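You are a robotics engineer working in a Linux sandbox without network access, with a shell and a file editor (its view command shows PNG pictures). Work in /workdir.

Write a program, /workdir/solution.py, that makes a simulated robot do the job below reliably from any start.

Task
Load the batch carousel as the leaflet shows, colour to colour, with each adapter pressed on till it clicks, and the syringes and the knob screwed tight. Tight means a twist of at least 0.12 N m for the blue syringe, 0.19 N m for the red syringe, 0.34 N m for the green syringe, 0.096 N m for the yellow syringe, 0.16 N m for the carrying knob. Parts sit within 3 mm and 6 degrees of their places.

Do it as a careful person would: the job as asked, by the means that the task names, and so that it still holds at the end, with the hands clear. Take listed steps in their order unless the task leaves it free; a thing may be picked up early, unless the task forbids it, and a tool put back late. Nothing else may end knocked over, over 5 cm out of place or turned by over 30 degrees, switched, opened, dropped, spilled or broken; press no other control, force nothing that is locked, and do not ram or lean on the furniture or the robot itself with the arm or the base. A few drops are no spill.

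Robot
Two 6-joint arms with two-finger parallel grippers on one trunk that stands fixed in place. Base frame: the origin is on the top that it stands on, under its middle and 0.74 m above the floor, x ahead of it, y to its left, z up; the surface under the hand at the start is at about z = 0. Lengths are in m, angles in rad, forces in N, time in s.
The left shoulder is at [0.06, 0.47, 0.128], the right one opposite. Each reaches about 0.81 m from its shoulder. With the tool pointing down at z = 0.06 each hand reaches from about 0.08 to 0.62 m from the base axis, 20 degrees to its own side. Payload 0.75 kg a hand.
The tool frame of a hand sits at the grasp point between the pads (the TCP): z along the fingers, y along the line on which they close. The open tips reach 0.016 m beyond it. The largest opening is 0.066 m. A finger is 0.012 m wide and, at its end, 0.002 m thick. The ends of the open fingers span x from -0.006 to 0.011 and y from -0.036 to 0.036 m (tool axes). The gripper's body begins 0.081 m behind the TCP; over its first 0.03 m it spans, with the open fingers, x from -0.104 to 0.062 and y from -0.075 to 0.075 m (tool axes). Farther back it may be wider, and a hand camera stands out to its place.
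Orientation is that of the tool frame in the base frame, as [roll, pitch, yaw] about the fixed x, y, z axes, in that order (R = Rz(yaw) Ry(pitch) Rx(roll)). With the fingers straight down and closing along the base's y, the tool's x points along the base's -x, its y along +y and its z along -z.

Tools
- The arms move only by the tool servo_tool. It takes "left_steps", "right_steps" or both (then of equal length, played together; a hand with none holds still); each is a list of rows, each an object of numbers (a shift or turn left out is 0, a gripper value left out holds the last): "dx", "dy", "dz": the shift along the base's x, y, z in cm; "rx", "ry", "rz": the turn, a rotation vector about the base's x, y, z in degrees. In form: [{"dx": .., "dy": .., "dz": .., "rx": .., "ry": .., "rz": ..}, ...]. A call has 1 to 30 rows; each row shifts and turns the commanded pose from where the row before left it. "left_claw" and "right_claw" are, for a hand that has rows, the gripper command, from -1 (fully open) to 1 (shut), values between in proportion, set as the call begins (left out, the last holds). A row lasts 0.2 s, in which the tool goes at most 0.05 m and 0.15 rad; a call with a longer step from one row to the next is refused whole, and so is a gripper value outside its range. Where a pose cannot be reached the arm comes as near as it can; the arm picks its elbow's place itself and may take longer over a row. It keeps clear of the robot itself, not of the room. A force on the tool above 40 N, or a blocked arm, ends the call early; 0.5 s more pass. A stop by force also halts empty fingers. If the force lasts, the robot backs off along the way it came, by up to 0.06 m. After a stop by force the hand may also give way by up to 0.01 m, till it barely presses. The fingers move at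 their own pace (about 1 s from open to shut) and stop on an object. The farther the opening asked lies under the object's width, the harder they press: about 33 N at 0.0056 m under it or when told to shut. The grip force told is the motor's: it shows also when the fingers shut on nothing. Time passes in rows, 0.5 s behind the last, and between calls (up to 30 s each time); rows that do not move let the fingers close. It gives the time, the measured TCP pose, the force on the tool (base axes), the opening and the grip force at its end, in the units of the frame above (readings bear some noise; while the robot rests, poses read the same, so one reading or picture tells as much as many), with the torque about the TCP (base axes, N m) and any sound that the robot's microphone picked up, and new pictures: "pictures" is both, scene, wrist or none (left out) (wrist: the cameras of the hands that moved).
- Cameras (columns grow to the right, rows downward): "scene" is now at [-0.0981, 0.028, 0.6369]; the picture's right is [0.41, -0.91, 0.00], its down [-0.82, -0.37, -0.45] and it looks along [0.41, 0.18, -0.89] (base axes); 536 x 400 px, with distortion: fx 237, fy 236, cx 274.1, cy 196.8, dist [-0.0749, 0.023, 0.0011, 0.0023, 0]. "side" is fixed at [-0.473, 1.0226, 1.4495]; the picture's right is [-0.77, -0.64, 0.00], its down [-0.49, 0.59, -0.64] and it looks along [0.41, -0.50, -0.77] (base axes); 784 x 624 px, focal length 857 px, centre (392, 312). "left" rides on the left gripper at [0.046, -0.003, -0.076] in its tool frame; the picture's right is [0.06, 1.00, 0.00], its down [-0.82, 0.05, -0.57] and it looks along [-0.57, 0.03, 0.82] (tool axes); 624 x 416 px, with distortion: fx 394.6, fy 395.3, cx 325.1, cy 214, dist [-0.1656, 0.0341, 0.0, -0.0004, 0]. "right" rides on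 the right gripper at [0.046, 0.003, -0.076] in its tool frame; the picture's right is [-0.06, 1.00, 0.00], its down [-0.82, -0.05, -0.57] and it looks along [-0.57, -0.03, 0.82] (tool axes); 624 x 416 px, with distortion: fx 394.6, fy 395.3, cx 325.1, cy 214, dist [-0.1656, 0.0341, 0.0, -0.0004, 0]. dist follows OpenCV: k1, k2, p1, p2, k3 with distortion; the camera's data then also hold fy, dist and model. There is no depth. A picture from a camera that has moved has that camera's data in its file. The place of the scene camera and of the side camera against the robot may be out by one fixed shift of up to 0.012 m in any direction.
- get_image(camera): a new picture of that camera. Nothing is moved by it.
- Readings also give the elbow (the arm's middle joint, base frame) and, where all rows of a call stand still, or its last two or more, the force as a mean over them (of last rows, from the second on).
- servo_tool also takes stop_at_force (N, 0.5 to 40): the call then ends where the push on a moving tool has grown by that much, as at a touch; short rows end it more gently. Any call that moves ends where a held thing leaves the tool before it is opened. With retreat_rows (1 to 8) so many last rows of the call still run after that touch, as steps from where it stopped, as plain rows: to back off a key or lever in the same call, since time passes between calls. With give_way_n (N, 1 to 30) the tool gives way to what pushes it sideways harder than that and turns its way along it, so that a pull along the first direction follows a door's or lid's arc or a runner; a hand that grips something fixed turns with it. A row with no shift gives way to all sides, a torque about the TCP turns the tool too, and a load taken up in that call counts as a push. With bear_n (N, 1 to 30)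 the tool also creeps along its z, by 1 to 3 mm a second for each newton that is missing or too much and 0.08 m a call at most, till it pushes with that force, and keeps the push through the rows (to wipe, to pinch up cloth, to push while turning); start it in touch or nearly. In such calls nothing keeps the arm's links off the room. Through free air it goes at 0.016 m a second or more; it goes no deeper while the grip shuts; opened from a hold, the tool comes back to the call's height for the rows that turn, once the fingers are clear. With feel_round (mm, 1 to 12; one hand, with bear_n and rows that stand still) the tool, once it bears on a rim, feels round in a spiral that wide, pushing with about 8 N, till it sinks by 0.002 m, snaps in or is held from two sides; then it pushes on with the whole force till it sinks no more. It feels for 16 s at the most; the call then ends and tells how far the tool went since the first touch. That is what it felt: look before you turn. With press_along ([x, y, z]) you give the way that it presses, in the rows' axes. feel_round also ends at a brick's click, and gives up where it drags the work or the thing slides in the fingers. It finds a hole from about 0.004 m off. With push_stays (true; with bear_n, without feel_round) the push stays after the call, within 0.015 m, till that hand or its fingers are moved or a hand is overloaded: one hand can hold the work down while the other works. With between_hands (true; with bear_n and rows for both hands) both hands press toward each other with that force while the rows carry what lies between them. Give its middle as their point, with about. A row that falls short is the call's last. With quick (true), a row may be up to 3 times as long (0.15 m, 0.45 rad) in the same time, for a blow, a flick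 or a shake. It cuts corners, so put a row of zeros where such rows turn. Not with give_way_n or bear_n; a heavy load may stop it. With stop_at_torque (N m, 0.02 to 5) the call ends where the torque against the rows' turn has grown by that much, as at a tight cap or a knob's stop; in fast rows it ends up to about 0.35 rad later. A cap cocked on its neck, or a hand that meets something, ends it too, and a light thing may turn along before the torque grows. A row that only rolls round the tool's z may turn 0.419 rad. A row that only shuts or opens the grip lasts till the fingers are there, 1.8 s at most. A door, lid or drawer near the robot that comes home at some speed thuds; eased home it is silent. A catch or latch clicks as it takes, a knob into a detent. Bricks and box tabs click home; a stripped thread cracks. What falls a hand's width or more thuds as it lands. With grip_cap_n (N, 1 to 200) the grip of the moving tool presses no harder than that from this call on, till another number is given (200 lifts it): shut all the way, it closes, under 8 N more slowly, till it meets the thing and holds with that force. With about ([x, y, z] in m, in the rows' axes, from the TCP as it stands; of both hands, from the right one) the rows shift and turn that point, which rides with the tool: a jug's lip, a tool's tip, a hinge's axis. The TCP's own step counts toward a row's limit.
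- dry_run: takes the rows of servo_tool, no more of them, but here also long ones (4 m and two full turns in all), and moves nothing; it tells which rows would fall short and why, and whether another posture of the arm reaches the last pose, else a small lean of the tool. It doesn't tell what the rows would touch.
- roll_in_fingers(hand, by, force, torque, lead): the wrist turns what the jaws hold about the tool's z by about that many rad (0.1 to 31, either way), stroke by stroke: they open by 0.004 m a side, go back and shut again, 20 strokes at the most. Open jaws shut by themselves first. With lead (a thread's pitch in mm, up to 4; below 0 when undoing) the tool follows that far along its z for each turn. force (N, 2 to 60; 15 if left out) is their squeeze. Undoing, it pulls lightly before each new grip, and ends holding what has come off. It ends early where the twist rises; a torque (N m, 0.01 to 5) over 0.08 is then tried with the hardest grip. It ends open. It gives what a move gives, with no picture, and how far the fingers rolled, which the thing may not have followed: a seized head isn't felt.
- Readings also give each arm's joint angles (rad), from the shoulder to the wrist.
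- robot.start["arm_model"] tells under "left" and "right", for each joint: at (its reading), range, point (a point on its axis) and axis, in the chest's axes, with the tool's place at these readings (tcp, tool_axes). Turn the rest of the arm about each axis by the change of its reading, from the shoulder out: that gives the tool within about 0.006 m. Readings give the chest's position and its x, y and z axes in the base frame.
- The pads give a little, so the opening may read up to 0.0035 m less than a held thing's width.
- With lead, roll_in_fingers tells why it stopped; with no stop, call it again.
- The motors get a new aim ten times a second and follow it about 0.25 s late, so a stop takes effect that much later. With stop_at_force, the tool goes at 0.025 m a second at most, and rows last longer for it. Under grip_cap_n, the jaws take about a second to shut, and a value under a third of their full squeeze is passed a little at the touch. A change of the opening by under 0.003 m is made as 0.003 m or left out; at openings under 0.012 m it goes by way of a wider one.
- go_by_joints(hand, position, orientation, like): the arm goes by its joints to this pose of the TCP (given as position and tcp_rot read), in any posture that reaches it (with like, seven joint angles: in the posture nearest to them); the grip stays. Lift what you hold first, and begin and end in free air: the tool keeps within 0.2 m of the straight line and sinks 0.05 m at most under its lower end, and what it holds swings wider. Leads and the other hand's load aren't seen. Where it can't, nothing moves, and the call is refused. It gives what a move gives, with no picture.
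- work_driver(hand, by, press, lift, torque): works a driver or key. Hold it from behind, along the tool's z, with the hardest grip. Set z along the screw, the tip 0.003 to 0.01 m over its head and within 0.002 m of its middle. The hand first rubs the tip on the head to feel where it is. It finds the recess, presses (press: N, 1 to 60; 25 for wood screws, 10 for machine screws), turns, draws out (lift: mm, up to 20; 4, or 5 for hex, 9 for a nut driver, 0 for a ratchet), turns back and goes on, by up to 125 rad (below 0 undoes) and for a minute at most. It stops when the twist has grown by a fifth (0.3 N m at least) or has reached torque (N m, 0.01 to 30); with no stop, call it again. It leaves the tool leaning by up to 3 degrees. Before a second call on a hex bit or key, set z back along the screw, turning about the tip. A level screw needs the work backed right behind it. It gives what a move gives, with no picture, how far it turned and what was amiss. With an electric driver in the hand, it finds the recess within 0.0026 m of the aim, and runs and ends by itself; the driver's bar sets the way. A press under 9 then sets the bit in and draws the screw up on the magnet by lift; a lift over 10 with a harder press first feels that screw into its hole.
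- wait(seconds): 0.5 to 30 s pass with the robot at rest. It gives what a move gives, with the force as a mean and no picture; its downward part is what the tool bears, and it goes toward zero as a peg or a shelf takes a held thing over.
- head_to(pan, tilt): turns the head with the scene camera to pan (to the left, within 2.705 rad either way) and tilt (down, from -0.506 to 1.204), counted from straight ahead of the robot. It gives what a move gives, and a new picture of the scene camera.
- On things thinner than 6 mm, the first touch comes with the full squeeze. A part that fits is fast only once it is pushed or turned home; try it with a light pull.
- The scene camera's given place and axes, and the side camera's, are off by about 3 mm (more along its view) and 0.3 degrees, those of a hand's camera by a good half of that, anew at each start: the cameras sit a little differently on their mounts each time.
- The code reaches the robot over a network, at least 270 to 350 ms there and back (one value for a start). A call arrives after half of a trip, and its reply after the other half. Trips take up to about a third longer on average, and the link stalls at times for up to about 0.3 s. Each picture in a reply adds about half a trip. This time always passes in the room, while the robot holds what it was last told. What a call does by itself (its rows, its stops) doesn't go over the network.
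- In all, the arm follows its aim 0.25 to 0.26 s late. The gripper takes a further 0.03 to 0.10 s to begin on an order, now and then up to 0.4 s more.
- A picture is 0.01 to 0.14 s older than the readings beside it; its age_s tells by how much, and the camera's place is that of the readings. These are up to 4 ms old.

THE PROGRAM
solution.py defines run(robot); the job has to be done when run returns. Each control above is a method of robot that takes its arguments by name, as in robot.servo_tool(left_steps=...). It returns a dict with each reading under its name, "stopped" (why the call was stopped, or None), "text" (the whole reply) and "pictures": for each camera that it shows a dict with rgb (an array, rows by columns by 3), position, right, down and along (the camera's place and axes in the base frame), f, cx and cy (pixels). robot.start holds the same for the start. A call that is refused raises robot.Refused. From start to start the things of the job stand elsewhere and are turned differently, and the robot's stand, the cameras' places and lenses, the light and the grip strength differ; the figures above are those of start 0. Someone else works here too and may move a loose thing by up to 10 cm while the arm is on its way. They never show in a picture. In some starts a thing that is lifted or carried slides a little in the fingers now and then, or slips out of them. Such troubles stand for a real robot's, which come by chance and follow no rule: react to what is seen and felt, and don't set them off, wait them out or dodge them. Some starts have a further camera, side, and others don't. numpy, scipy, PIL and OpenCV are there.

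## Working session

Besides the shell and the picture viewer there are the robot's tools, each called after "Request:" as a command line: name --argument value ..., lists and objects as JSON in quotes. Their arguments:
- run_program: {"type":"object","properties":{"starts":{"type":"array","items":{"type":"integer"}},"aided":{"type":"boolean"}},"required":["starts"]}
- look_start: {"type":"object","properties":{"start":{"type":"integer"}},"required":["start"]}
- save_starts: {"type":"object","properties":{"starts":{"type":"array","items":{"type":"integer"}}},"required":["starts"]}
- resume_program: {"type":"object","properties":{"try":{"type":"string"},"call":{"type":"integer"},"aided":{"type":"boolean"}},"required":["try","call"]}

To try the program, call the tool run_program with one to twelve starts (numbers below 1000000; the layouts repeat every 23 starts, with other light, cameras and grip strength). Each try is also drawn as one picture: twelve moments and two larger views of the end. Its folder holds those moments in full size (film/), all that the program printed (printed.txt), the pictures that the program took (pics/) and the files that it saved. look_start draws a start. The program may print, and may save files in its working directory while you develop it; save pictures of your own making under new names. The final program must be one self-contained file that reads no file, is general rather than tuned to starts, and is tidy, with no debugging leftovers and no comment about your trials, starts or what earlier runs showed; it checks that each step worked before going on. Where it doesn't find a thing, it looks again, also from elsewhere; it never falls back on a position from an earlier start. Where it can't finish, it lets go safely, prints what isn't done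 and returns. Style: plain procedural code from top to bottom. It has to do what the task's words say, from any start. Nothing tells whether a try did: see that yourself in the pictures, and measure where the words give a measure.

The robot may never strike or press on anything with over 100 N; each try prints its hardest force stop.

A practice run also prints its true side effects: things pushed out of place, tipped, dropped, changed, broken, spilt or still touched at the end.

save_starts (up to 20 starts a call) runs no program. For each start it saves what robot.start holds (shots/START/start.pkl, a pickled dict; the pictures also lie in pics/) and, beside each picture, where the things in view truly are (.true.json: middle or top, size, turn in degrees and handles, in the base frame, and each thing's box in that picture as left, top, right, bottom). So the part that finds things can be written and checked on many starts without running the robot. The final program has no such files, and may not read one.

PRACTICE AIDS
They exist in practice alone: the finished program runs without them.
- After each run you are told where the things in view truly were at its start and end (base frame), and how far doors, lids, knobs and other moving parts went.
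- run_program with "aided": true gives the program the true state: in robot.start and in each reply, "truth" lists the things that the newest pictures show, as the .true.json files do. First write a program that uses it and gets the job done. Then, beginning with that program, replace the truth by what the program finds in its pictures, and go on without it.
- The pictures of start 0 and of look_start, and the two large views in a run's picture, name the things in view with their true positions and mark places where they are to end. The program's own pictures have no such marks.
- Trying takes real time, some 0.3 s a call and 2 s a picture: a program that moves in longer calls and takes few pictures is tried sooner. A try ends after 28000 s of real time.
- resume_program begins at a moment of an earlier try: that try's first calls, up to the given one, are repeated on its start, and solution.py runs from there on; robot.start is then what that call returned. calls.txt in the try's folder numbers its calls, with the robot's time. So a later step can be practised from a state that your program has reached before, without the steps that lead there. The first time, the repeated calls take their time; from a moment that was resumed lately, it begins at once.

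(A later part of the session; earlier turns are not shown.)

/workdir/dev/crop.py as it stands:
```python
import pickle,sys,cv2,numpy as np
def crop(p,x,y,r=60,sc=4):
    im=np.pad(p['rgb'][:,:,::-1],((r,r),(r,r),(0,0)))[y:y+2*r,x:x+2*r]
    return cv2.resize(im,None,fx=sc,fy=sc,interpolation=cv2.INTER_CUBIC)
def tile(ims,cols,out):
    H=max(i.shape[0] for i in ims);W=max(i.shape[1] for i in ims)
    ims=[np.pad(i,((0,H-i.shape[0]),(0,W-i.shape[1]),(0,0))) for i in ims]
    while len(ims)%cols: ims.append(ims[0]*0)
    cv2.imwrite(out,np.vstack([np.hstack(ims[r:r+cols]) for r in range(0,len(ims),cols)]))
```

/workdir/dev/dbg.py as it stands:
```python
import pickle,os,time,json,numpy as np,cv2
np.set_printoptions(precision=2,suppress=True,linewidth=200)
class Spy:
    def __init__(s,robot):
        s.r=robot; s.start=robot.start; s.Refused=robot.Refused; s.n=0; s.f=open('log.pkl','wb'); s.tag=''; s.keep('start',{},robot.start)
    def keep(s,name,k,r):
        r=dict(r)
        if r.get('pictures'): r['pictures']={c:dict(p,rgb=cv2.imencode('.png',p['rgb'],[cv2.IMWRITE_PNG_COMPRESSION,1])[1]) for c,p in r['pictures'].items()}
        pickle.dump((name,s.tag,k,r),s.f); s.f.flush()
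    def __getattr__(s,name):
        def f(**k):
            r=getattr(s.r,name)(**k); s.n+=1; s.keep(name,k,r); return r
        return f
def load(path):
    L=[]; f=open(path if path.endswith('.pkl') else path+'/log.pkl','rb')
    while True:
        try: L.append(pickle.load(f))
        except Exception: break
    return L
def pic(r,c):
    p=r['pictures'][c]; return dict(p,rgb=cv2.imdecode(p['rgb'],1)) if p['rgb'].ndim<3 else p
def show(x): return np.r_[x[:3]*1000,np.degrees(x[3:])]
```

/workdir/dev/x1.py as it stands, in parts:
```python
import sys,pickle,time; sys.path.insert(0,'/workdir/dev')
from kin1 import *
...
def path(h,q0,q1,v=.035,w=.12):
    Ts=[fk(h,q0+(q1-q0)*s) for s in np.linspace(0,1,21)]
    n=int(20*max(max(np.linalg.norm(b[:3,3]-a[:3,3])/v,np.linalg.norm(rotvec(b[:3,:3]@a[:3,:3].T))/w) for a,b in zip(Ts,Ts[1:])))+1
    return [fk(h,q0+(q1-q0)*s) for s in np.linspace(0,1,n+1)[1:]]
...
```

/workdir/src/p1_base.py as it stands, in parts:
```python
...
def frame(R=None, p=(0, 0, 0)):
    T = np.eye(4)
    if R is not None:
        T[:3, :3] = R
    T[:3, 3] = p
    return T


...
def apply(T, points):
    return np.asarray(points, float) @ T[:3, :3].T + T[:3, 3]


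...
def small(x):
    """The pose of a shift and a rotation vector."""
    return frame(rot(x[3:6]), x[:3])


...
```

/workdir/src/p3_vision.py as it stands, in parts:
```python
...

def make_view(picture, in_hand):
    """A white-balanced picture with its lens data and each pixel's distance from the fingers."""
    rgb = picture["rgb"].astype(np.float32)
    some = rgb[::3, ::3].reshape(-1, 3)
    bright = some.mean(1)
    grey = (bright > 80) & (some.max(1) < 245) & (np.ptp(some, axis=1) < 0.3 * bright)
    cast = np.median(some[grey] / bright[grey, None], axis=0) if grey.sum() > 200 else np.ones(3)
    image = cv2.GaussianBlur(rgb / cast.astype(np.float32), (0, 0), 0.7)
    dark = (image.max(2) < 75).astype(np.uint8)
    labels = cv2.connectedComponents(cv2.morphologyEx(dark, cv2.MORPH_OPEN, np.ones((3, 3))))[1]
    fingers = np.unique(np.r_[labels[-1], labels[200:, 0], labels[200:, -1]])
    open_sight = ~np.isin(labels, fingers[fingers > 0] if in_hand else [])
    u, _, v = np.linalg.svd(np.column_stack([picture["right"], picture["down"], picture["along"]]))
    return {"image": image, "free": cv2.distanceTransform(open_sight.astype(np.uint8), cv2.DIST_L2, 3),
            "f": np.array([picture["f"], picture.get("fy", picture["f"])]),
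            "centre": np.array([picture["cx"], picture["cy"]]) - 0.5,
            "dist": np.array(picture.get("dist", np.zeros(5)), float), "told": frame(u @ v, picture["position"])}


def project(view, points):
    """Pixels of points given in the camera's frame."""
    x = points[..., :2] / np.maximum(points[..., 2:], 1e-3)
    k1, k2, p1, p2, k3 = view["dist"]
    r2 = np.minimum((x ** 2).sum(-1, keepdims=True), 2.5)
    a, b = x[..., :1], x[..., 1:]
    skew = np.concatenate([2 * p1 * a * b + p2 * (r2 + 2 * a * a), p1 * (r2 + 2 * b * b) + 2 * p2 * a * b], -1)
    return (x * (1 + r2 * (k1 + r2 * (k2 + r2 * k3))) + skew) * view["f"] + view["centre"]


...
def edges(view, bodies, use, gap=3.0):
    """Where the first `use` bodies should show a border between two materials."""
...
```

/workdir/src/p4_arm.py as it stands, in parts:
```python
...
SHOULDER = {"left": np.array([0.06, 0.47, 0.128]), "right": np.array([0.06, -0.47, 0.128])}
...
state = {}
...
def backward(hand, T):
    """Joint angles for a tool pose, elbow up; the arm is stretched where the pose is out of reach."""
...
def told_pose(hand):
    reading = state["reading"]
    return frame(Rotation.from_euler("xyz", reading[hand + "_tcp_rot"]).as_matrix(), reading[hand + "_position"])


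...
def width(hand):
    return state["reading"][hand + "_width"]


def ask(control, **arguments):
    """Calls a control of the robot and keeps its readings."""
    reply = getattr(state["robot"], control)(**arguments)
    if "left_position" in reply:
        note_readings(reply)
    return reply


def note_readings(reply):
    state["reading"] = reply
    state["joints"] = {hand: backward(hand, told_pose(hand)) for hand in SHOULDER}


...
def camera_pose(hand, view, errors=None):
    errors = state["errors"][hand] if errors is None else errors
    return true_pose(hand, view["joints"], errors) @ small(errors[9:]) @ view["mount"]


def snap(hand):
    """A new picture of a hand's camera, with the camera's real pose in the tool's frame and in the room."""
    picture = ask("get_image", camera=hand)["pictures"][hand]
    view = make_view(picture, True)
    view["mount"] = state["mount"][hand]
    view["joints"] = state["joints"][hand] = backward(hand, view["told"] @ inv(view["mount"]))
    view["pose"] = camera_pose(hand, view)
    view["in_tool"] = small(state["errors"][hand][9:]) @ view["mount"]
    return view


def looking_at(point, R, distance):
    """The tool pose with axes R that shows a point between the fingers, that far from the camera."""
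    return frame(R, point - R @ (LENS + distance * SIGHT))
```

View /workdir/v/m.png

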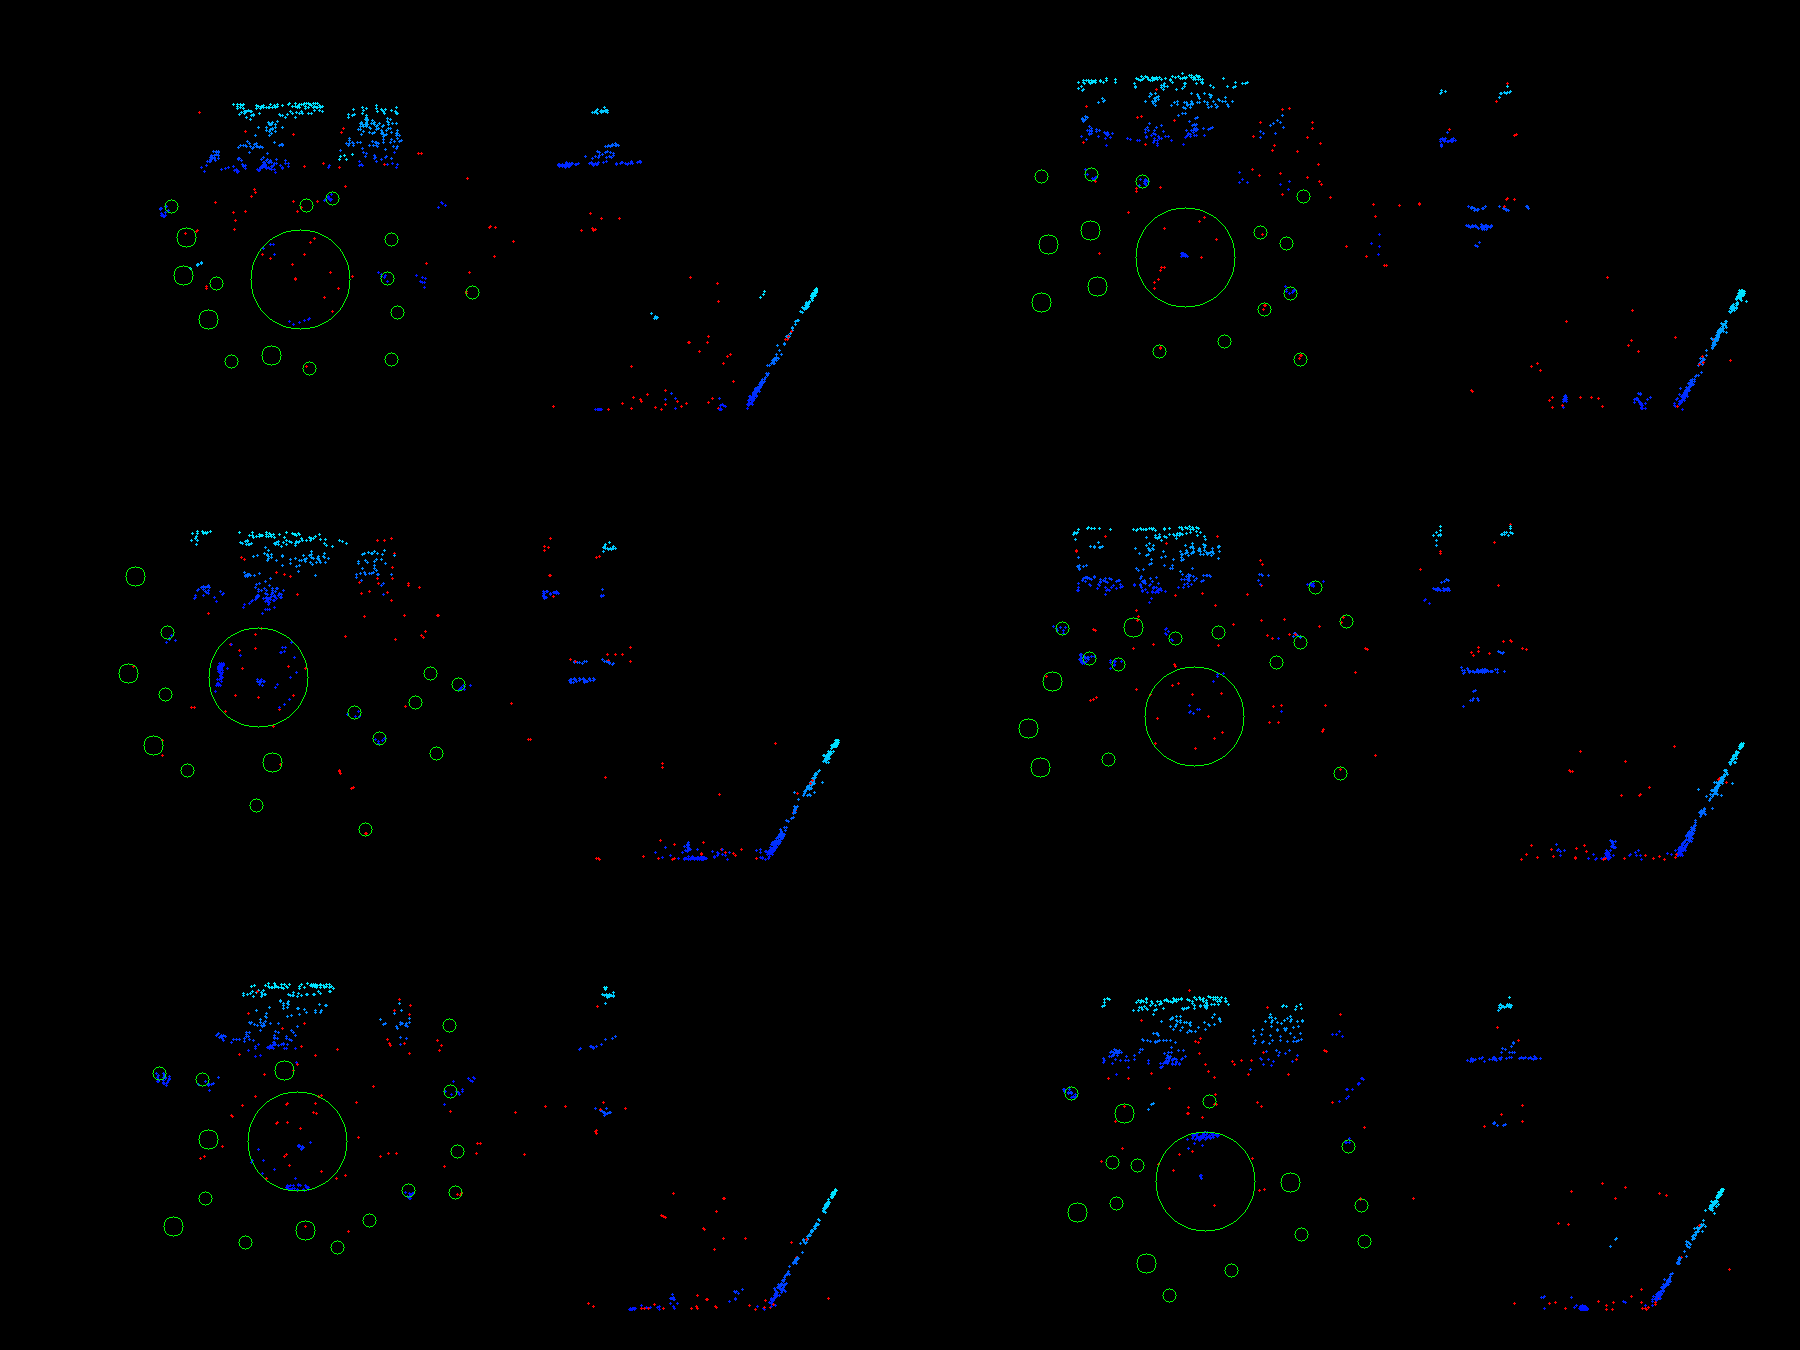

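```bash
cd /workdir; python3 - <<'E'
p='/workdir/src/p3_vision.py'; s=open(p).read()
a=s.index('def make_view'); b=s.index('def project')
s=s[:a]+'''def make_view(picture):
    """A white-balanced picture with its lens data."""
    rgb = picture["rgb"].astype(np.float32)
    some = rgb[::3, ::3].reshape(-1, 3)
    bright = some.mean(1)
    grey = (bright > 80) & (some.max(1) < 245) & (np.ptp(some, axis=1) < 0.3 * bright)
    cast = np.median(some[grey] / bright[grey, None], axis=0) if grey.sum() > 200 else np.ones(3)
    u, _, v = np.linalg.svd(np.column_stack([picture["right"], picture["down"], picture["along"]]))
    return {"image": cv2.GaussianBlur(rgb / cast.astype(np.float32), (0, 0), 0.7),
            "free": np.full(rgb.shape[:2], 99, np.float32), "pose": frame(u @ v, picture["position"]),
            "f": np.array([picture["f"], picture.get("fy", picture["f"])]),
            "centre": np.array([picture["cx"], picture["cy"]]) - 0.5,
            "dist": np.array(picture.get("dist", np.zeros(5)), float)}


def distance_from_fingers(view, opening):
    """For each pixel of a hand's picture, how many pixels it lies from that hand's fingers."""
    covered = np.zeros(view["free"].shape, np.uint8)
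    for side in (-1, 1):
        corners = [(x * breadth, side * (opening / 2 + y), z) for x in (-1, 1)
                   for z, breadth, ys in ((0.018, 0.008, (-0.001, 0.005)), (-0.035, 0.028, (0.002, 0.034)),
                                          (-0.06, 0.028, (0.003, 0.045))) for y in ys]
        pixels = project(view, apply(inv(view["in_tool"]), corners))
        cv2.fillConvexPoly(covered, cv2.convexHull(pixels.astype(np.int32)), 1)
    dull = (view["image"].max(2) < 85) & (np.ptp(view["image"], axis=2) < 22)
    fingers = cv2.morphologyEx(covered & dull, cv2.MORPH_OPEN, np.ones((3, 3)))
    return cv2.distanceTransform(1 - fingers, cv2.DIST_L2, 3)


'''+s[b:]
open(p,'w').write(s)
p='/workdir/src/p4_arm.py'; s=open(p).read()
a=s.index('def snap'); b=s.index('def looking_at')
s=s[:a]+'''def snap(hand):
    """A new picture of a hand's camera, with the camera's real pose in the tool's frame and in the room."""
    view = make_view(ask("get_image", camera=hand)["pictures"][hand])
    view["mount"] = state["mount"][hand]
    view["joints"] = state["joints"][hand] = backward(hand, view["pose"] @ inv(view["mount"]))
    view["pose"] = camera_pose(hand, view)
    view["in_tool"] = small(state["errors"][hand][9:]) @ view["mount"]
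    view["free"] = distance_from_fingers(view, width(hand))
    return view


'''+s[b:]
open(p,'w').write(s)
E
cat > dev/lib.py <<'E'
import sys,glob; sys.path.insert(0,'/workdir/dev')
from dbg import *
for _f in sorted(glob.glob('/workdir/src/p[1-9]*.py')): exec(compile(open(_f).read(),_f,'exec'))
def mounts(L):
    note_readings(L[0][3]); state['mount']={h:inv(told_pose(h))@make_view(pic(L[0][3],h))['pose'] for h in SHOULDER}
def view_of(r,h,errors=None,opening=.066):
    v=make_view(pic(r,h))
    if h=='scene': return v
    errors=np.zeros(15) if errors is None else errors
    v['mount']=state['mount'][h]; v['joints']=backward(h,v['pose']@inv(v['mount']))
    v['pose']=camera_pose(h,v,errors); v['in_tool']=small(errors[9:])@v['mount']; v['free']=distance_from_fingers(v,opening)
    return v
def draw(view,bodies,use=None,sc=2,im=None,col=(255,0,255)):
    if im is None: im=cv2.resize(np.clip(view['image'],0,255).astype(np.uint8)[:,:,::-1],None,fx=sc,fy=sc,interpolation=cv2.INTER_CUBIC).copy()
    if bodies:
        for p in edges(view,bodies,use or len(bodies))['pixels']:
            cv2.circle(im,(int(((p[0]+.5)*sc-.5)*16),int(((p[1]+.5)*sc-.5)*16)),12,col,-1,cv2.LINE_AA,4)
    return im
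def tag(t):
    if 'robot' in state: state['robot'].tag=t
E
cat > dev/a23.py <<'E'
from lib import *
from crop import tile
ims=[]
def one(v):
    im=draw(v,None,sc=1); im[v['free']==0]=im[v['free']==0]//2+np.array([90,0,90],np.uint8); ims.append(im)
for s,i in ((25,8),(31,24),(27,50)):
    d=f'runs/017_start{s}'; L=load(d); state.update(pickle.load(open(d+'/state.pkl','rb')))
    while L[i][0]!='get_image': i+=1
    h=list(L[i][3]['pictures'])[0]; one(view_of(L[i][3],h,state['errors'][h]))
state.update(pickle.load(open('runs/010_start17/state_35.pkl','rb')))
L=load('runs/014_start17'); one(view_of(L[117][3],'right',state['errors']['right'],L[116][3]['right_width']))
L=load('runs/010_start17'); w={}
for i,e in enumerate(L):
    if 'left_width' in e[3]: w=e[3]
    if e[0]=='get_image' and 'left' in e[3]['pictures'] and len(ims)<9: one(view_of(e[3],'left',state['errors']['left'],w['left_width']))
tile(ims,3,'v/m.png')
E
python3 dev/a23.py && echo ok
```

```text
ok
```

View /workdir/v/m.png

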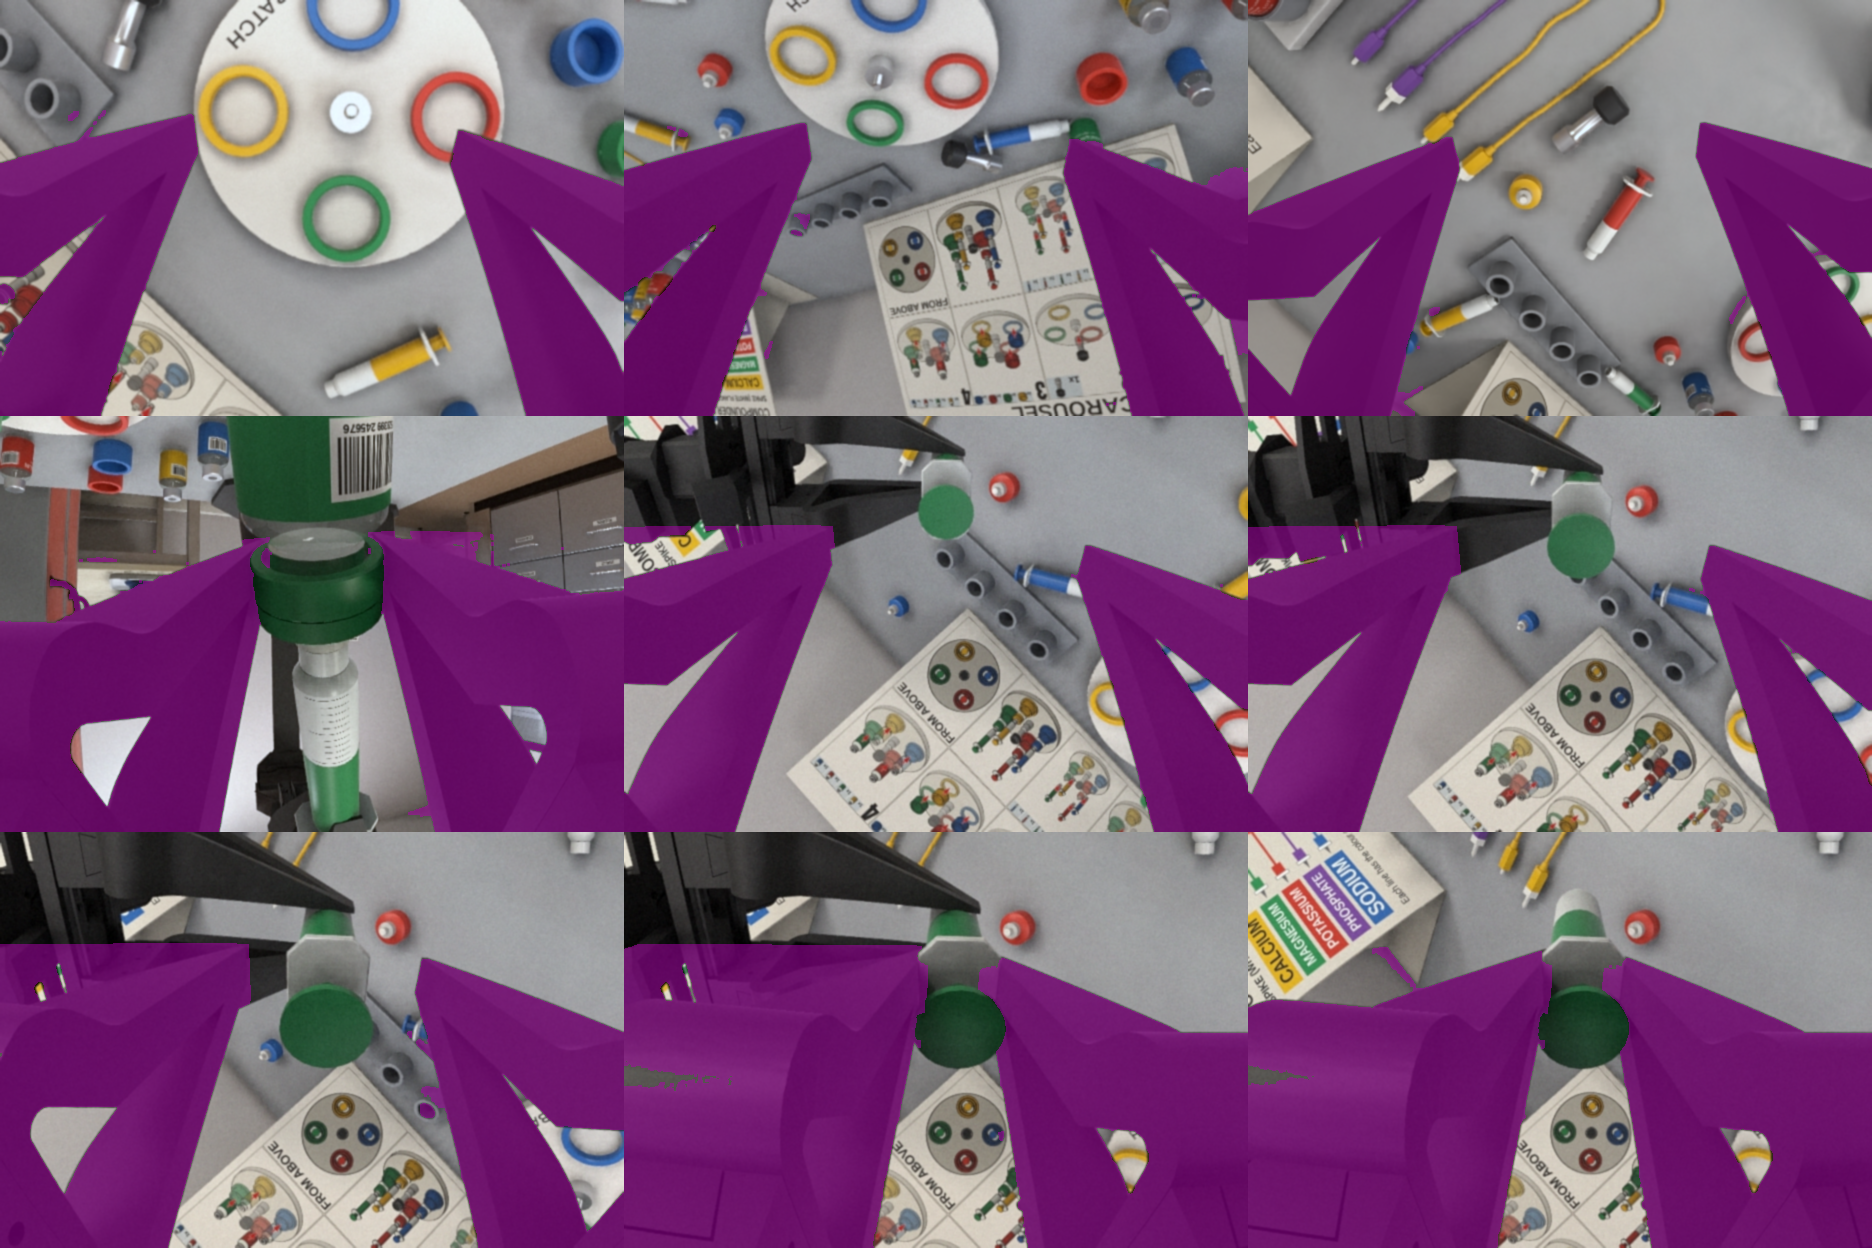

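```bash
cd /workdir; ls; wc -l src/*.py dev/*.py; cat src/p1_base.py src/p2_models.py
```

```text
dev
pics
runs
shots
solution.py
src
start0
v
   98 src/p1_base.py
   53 src/p2_models.py
  213 src/p3_vision.py
  180 src/p4_arm.py
  130 src/p5_find.py
   63 src/p7_survey.py
   12 dev/a1.py
   26 dev/a10.py
   29 dev/a11.py
   35 dev/a12.py
   22 dev/a13.py
   14 dev/a14.py
    5 dev/a15.py
   10 dev/a16.py
   21 dev/a17.py
   10 dev/a18.py
   13 dev/a19.py
   21 dev/a2.py
   13 dev/a20.py
   17 dev/a21.py
   14 dev/a22.py
   16 dev/a23.py
   18 dev/a3.py
   22 dev/a4.py
   34 dev/a5.py
   19 dev/a6.py
   30 dev/a7.py
   59 dev/a8.py
   36 dev/a9.py
   34 dev/bundle.py
    9 dev/crop.py
   22 dev/dbg.py
  154 dev/e1.py
   10 dev/grid.py
   16 dev/kin0.py
   25 dev/kin1.py
   20 dev/lg.py
   20 dev/lib.py
   12 dev/mont.py
   36 dev/sv.py
   11 dev/tr.py
  169 dev/vis0.py
   38 dev/x1.py
   24 dev/xbase.py
 1833 total
from functools import cache

import cv2
import numpy as np
from scipy.optimize import least_squares
from scipy.spatial import cKDTree
from scipy.spatial.transform import Rotation

# ---------------------------------------------------------------- poses

UP = np.array([0.0, 0.0, 1.0])


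def frame(R=None, p=(0, 0, 0)):
    T = np.eye(4)
    if R is not None:
        T[:3, :3] = R
    T[:3, 3] = p
    return T


def rot(w):
    return cv2.Rodrigues(np.array(w, float))[0]


def rotvec(R):
    return Rotation.from_matrix(R).as_rotvec()


def rot_y(a):
    c, s = np.cos(a), np.sin(a)
    return np.array([[c, 0, s], [0, 1, 0], [-s, 0, c]])


def rot_z(a):
    c, s = np.cos(a), np.sin(a)
    return np.array([[c, -s, 0], [s, c, 0], [0, 0, 1]])


def inv(T):
    return frame(T[:3, :3].T, -T[:3, :3].T @ T[:3, 3])


def apply(T, points):
    return np.asarray(points, float) @ T[:3, :3].T + T[:3, 3]


def length(v):
    return np.linalg.norm(v, axis=-1)


def unit(v):
    v = np.asarray(v, float)
    return v / np.maximum(length(v), 1e-12)[..., None]


def small(x):
    """The pose of a shift and a rotation vector."""
    return frame(rot(x[3:6]), x[:3])


def six(T):
    return np.r_[T[:3, 3], rotvec(T[:3, :3])]


def moved(T, shift):
    return frame(T[:3, :3], T[:3, 3] + shift)


def raised(T, height):
    return moved(T, UP * height)


def swing(a, b):
    """The least rotation that takes direction a to direction b."""
    axis = np.cross(a, b)
    if length(axis) < 1e-9 and np.dot(a, b) < 0:
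        return rot(np.pi * unit(np.cross(a, [0.6, 0.48, 0.64])))
    return rot(unit(axis) * np.arctan2(length(axis), np.dot(a, b)))


def heading(v):
    return np.arctan2(v[1], v[0])


def level(angle):
    return np.array([np.cos(angle), np.sin(angle), 0.0])


def wrap(angle):
    return (angle + np.pi) % (2 * np.pi) - np.pi


def pointing(yaw, pitch=0.0):
    """Tool axes with the fingers down, then swung out toward the heading yaw by pitch."""
    return rot_z(yaw) @ rot_y(-pitch) @ np.diag([-1.0, 1.0, -1.0])


# ---------------------------------------------------------------- shapes of the parts

RED, GREEN, BLUE, YELLOW, TABLE, WHITE, METAL, GLASS, RUBBER, BLACK = range(10)
COLOURS = {"yellow": YELLOW, "green": GREEN, "red": RED, "blue": BLUE}
PAINT = np.array([[200, 45, 40], [35, 140, 75], [40, 95, 180], [225, 170, 35], [150] * 3,
                  [220] * 3, [160] * 3, [120] * 3, [100] * 3, [40] * 3], float)
TINT = PAINT - PAINT.mean(1, keepdims=True)
RING_ANGLE = {"green": 45, "red": 135, "blue": 225, "yellow": 315}
RING_CIRCLE, PLATE_TOP = 0.0663, 0.018


def solid(*corners):
    """A body of revolution: corners of its profile as (radius, height) in mm, each with the material that follows."""
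    a = np.array(corners, float)
    profile = a[:, :2] / 1000
    passed = np.r_[0, np.cumsum(length(np.diff(profile, axis=0)))]
    marks = np.linspace(0, passed[-1], int(passed[-1] / 0.004) + 2)
    skin = [r * level(angle) + z * UP
            for r, z in zip(np.interp(marks, passed, profile[:, 0]), np.interp(marks, passed, profile[:, 1]))
            for angle in np.linspace(0, 2 * np.pi, int(2 * np.pi * r / 0.004) + 1, endpoint=False)]
    return {"profile": profile, "material": a[:-1, 2].astype(int), "skin": np.array(skin)}


@cache
def shape_of(kind, c=BLACK):
    if kind == "cup":
        return solid((0, 0, c), (19.5, 0, c), (21, 1.5, c), (21, 24, c), (17.5, 24, c), (15.9, 22.4, c),
                     (15.9, 5, c), (0, 5, c))
    if kind == "vial":
        return solid((0, 0, GLASS), (15, 0, GLASS), (15, 5.8, c), (15, 37.6, GLASS), (15, 39, GLASS), (8, 46, GLASS),
                     (8, 49.5, GLASS), (10, 49.5, GLASS), (10, 56, GLASS), (9, 57, METAL), (4.3, 57, RUBBER),
                     (0, 57, RUBBER))
    if kind == "adapter":
        return solid((0, 0, c), (14.25, 0, c), (14.25, 13.5, c), (7, 15.6, WHITE), (7, 21.4, WHITE),
                     (3.2, 21.4, WHITE), (3.2, 29, WHITE), (0, 29, WHITE))
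    if kind == "syringe":
        return solid((0, 0, WHITE), (6.05, 0, WHITE), (6.05, 7.5, WHITE), (8.5, 10.8, WHITE), (8.5, 39.8, c),
                     (8.5, 82.4, WHITE), (10.5, 82.4, WHITE), (10.5, 85.4, WHITE), (4.5, 85.4, c), (4.5, 95.7, c),
                     (9.2, 95.7, c), (9.2, 98, c), (0, 98, c))
    return solid((0, 0, METAL), (10, 0, METAL), (10, 17.5, METAL), (7, 21.5, METAL), (7, 48, BLACK), (11, 48, BLACK),
                 (14.5, 51.5, BLACK), (14.5, 66, BLACK), (12, 69.5, BLACK), (0, 69.5, BLACK))


def ring_place(colour):
    return RING_CIRCLE * level(np.radians(RING_ANGLE[colour])) + UP * PLATE_TOP


CAROUSEL = [(solid((0, 2, METAL), (100, 2, METAL), (100, 17.4, WHITE), (99.4, 18, WHITE), (0, 18, WHITE)), frame()),
            (solid((12, 18, METAL), (12, 34, METAL), (4, 34, METAL), (4, 47, METAL), (3, 48, METAL), (0, 48, METAL)), frame())]
CAROUSEL += [(solid((27.8, 0, c), (27.8, 7.5, c), (22.9, 7.5, c), (21.9, 6.5, c), (21.9, 0, c)),
              frame(None, ring_place(colour))) for colour, c in COLOURS.items()]
```

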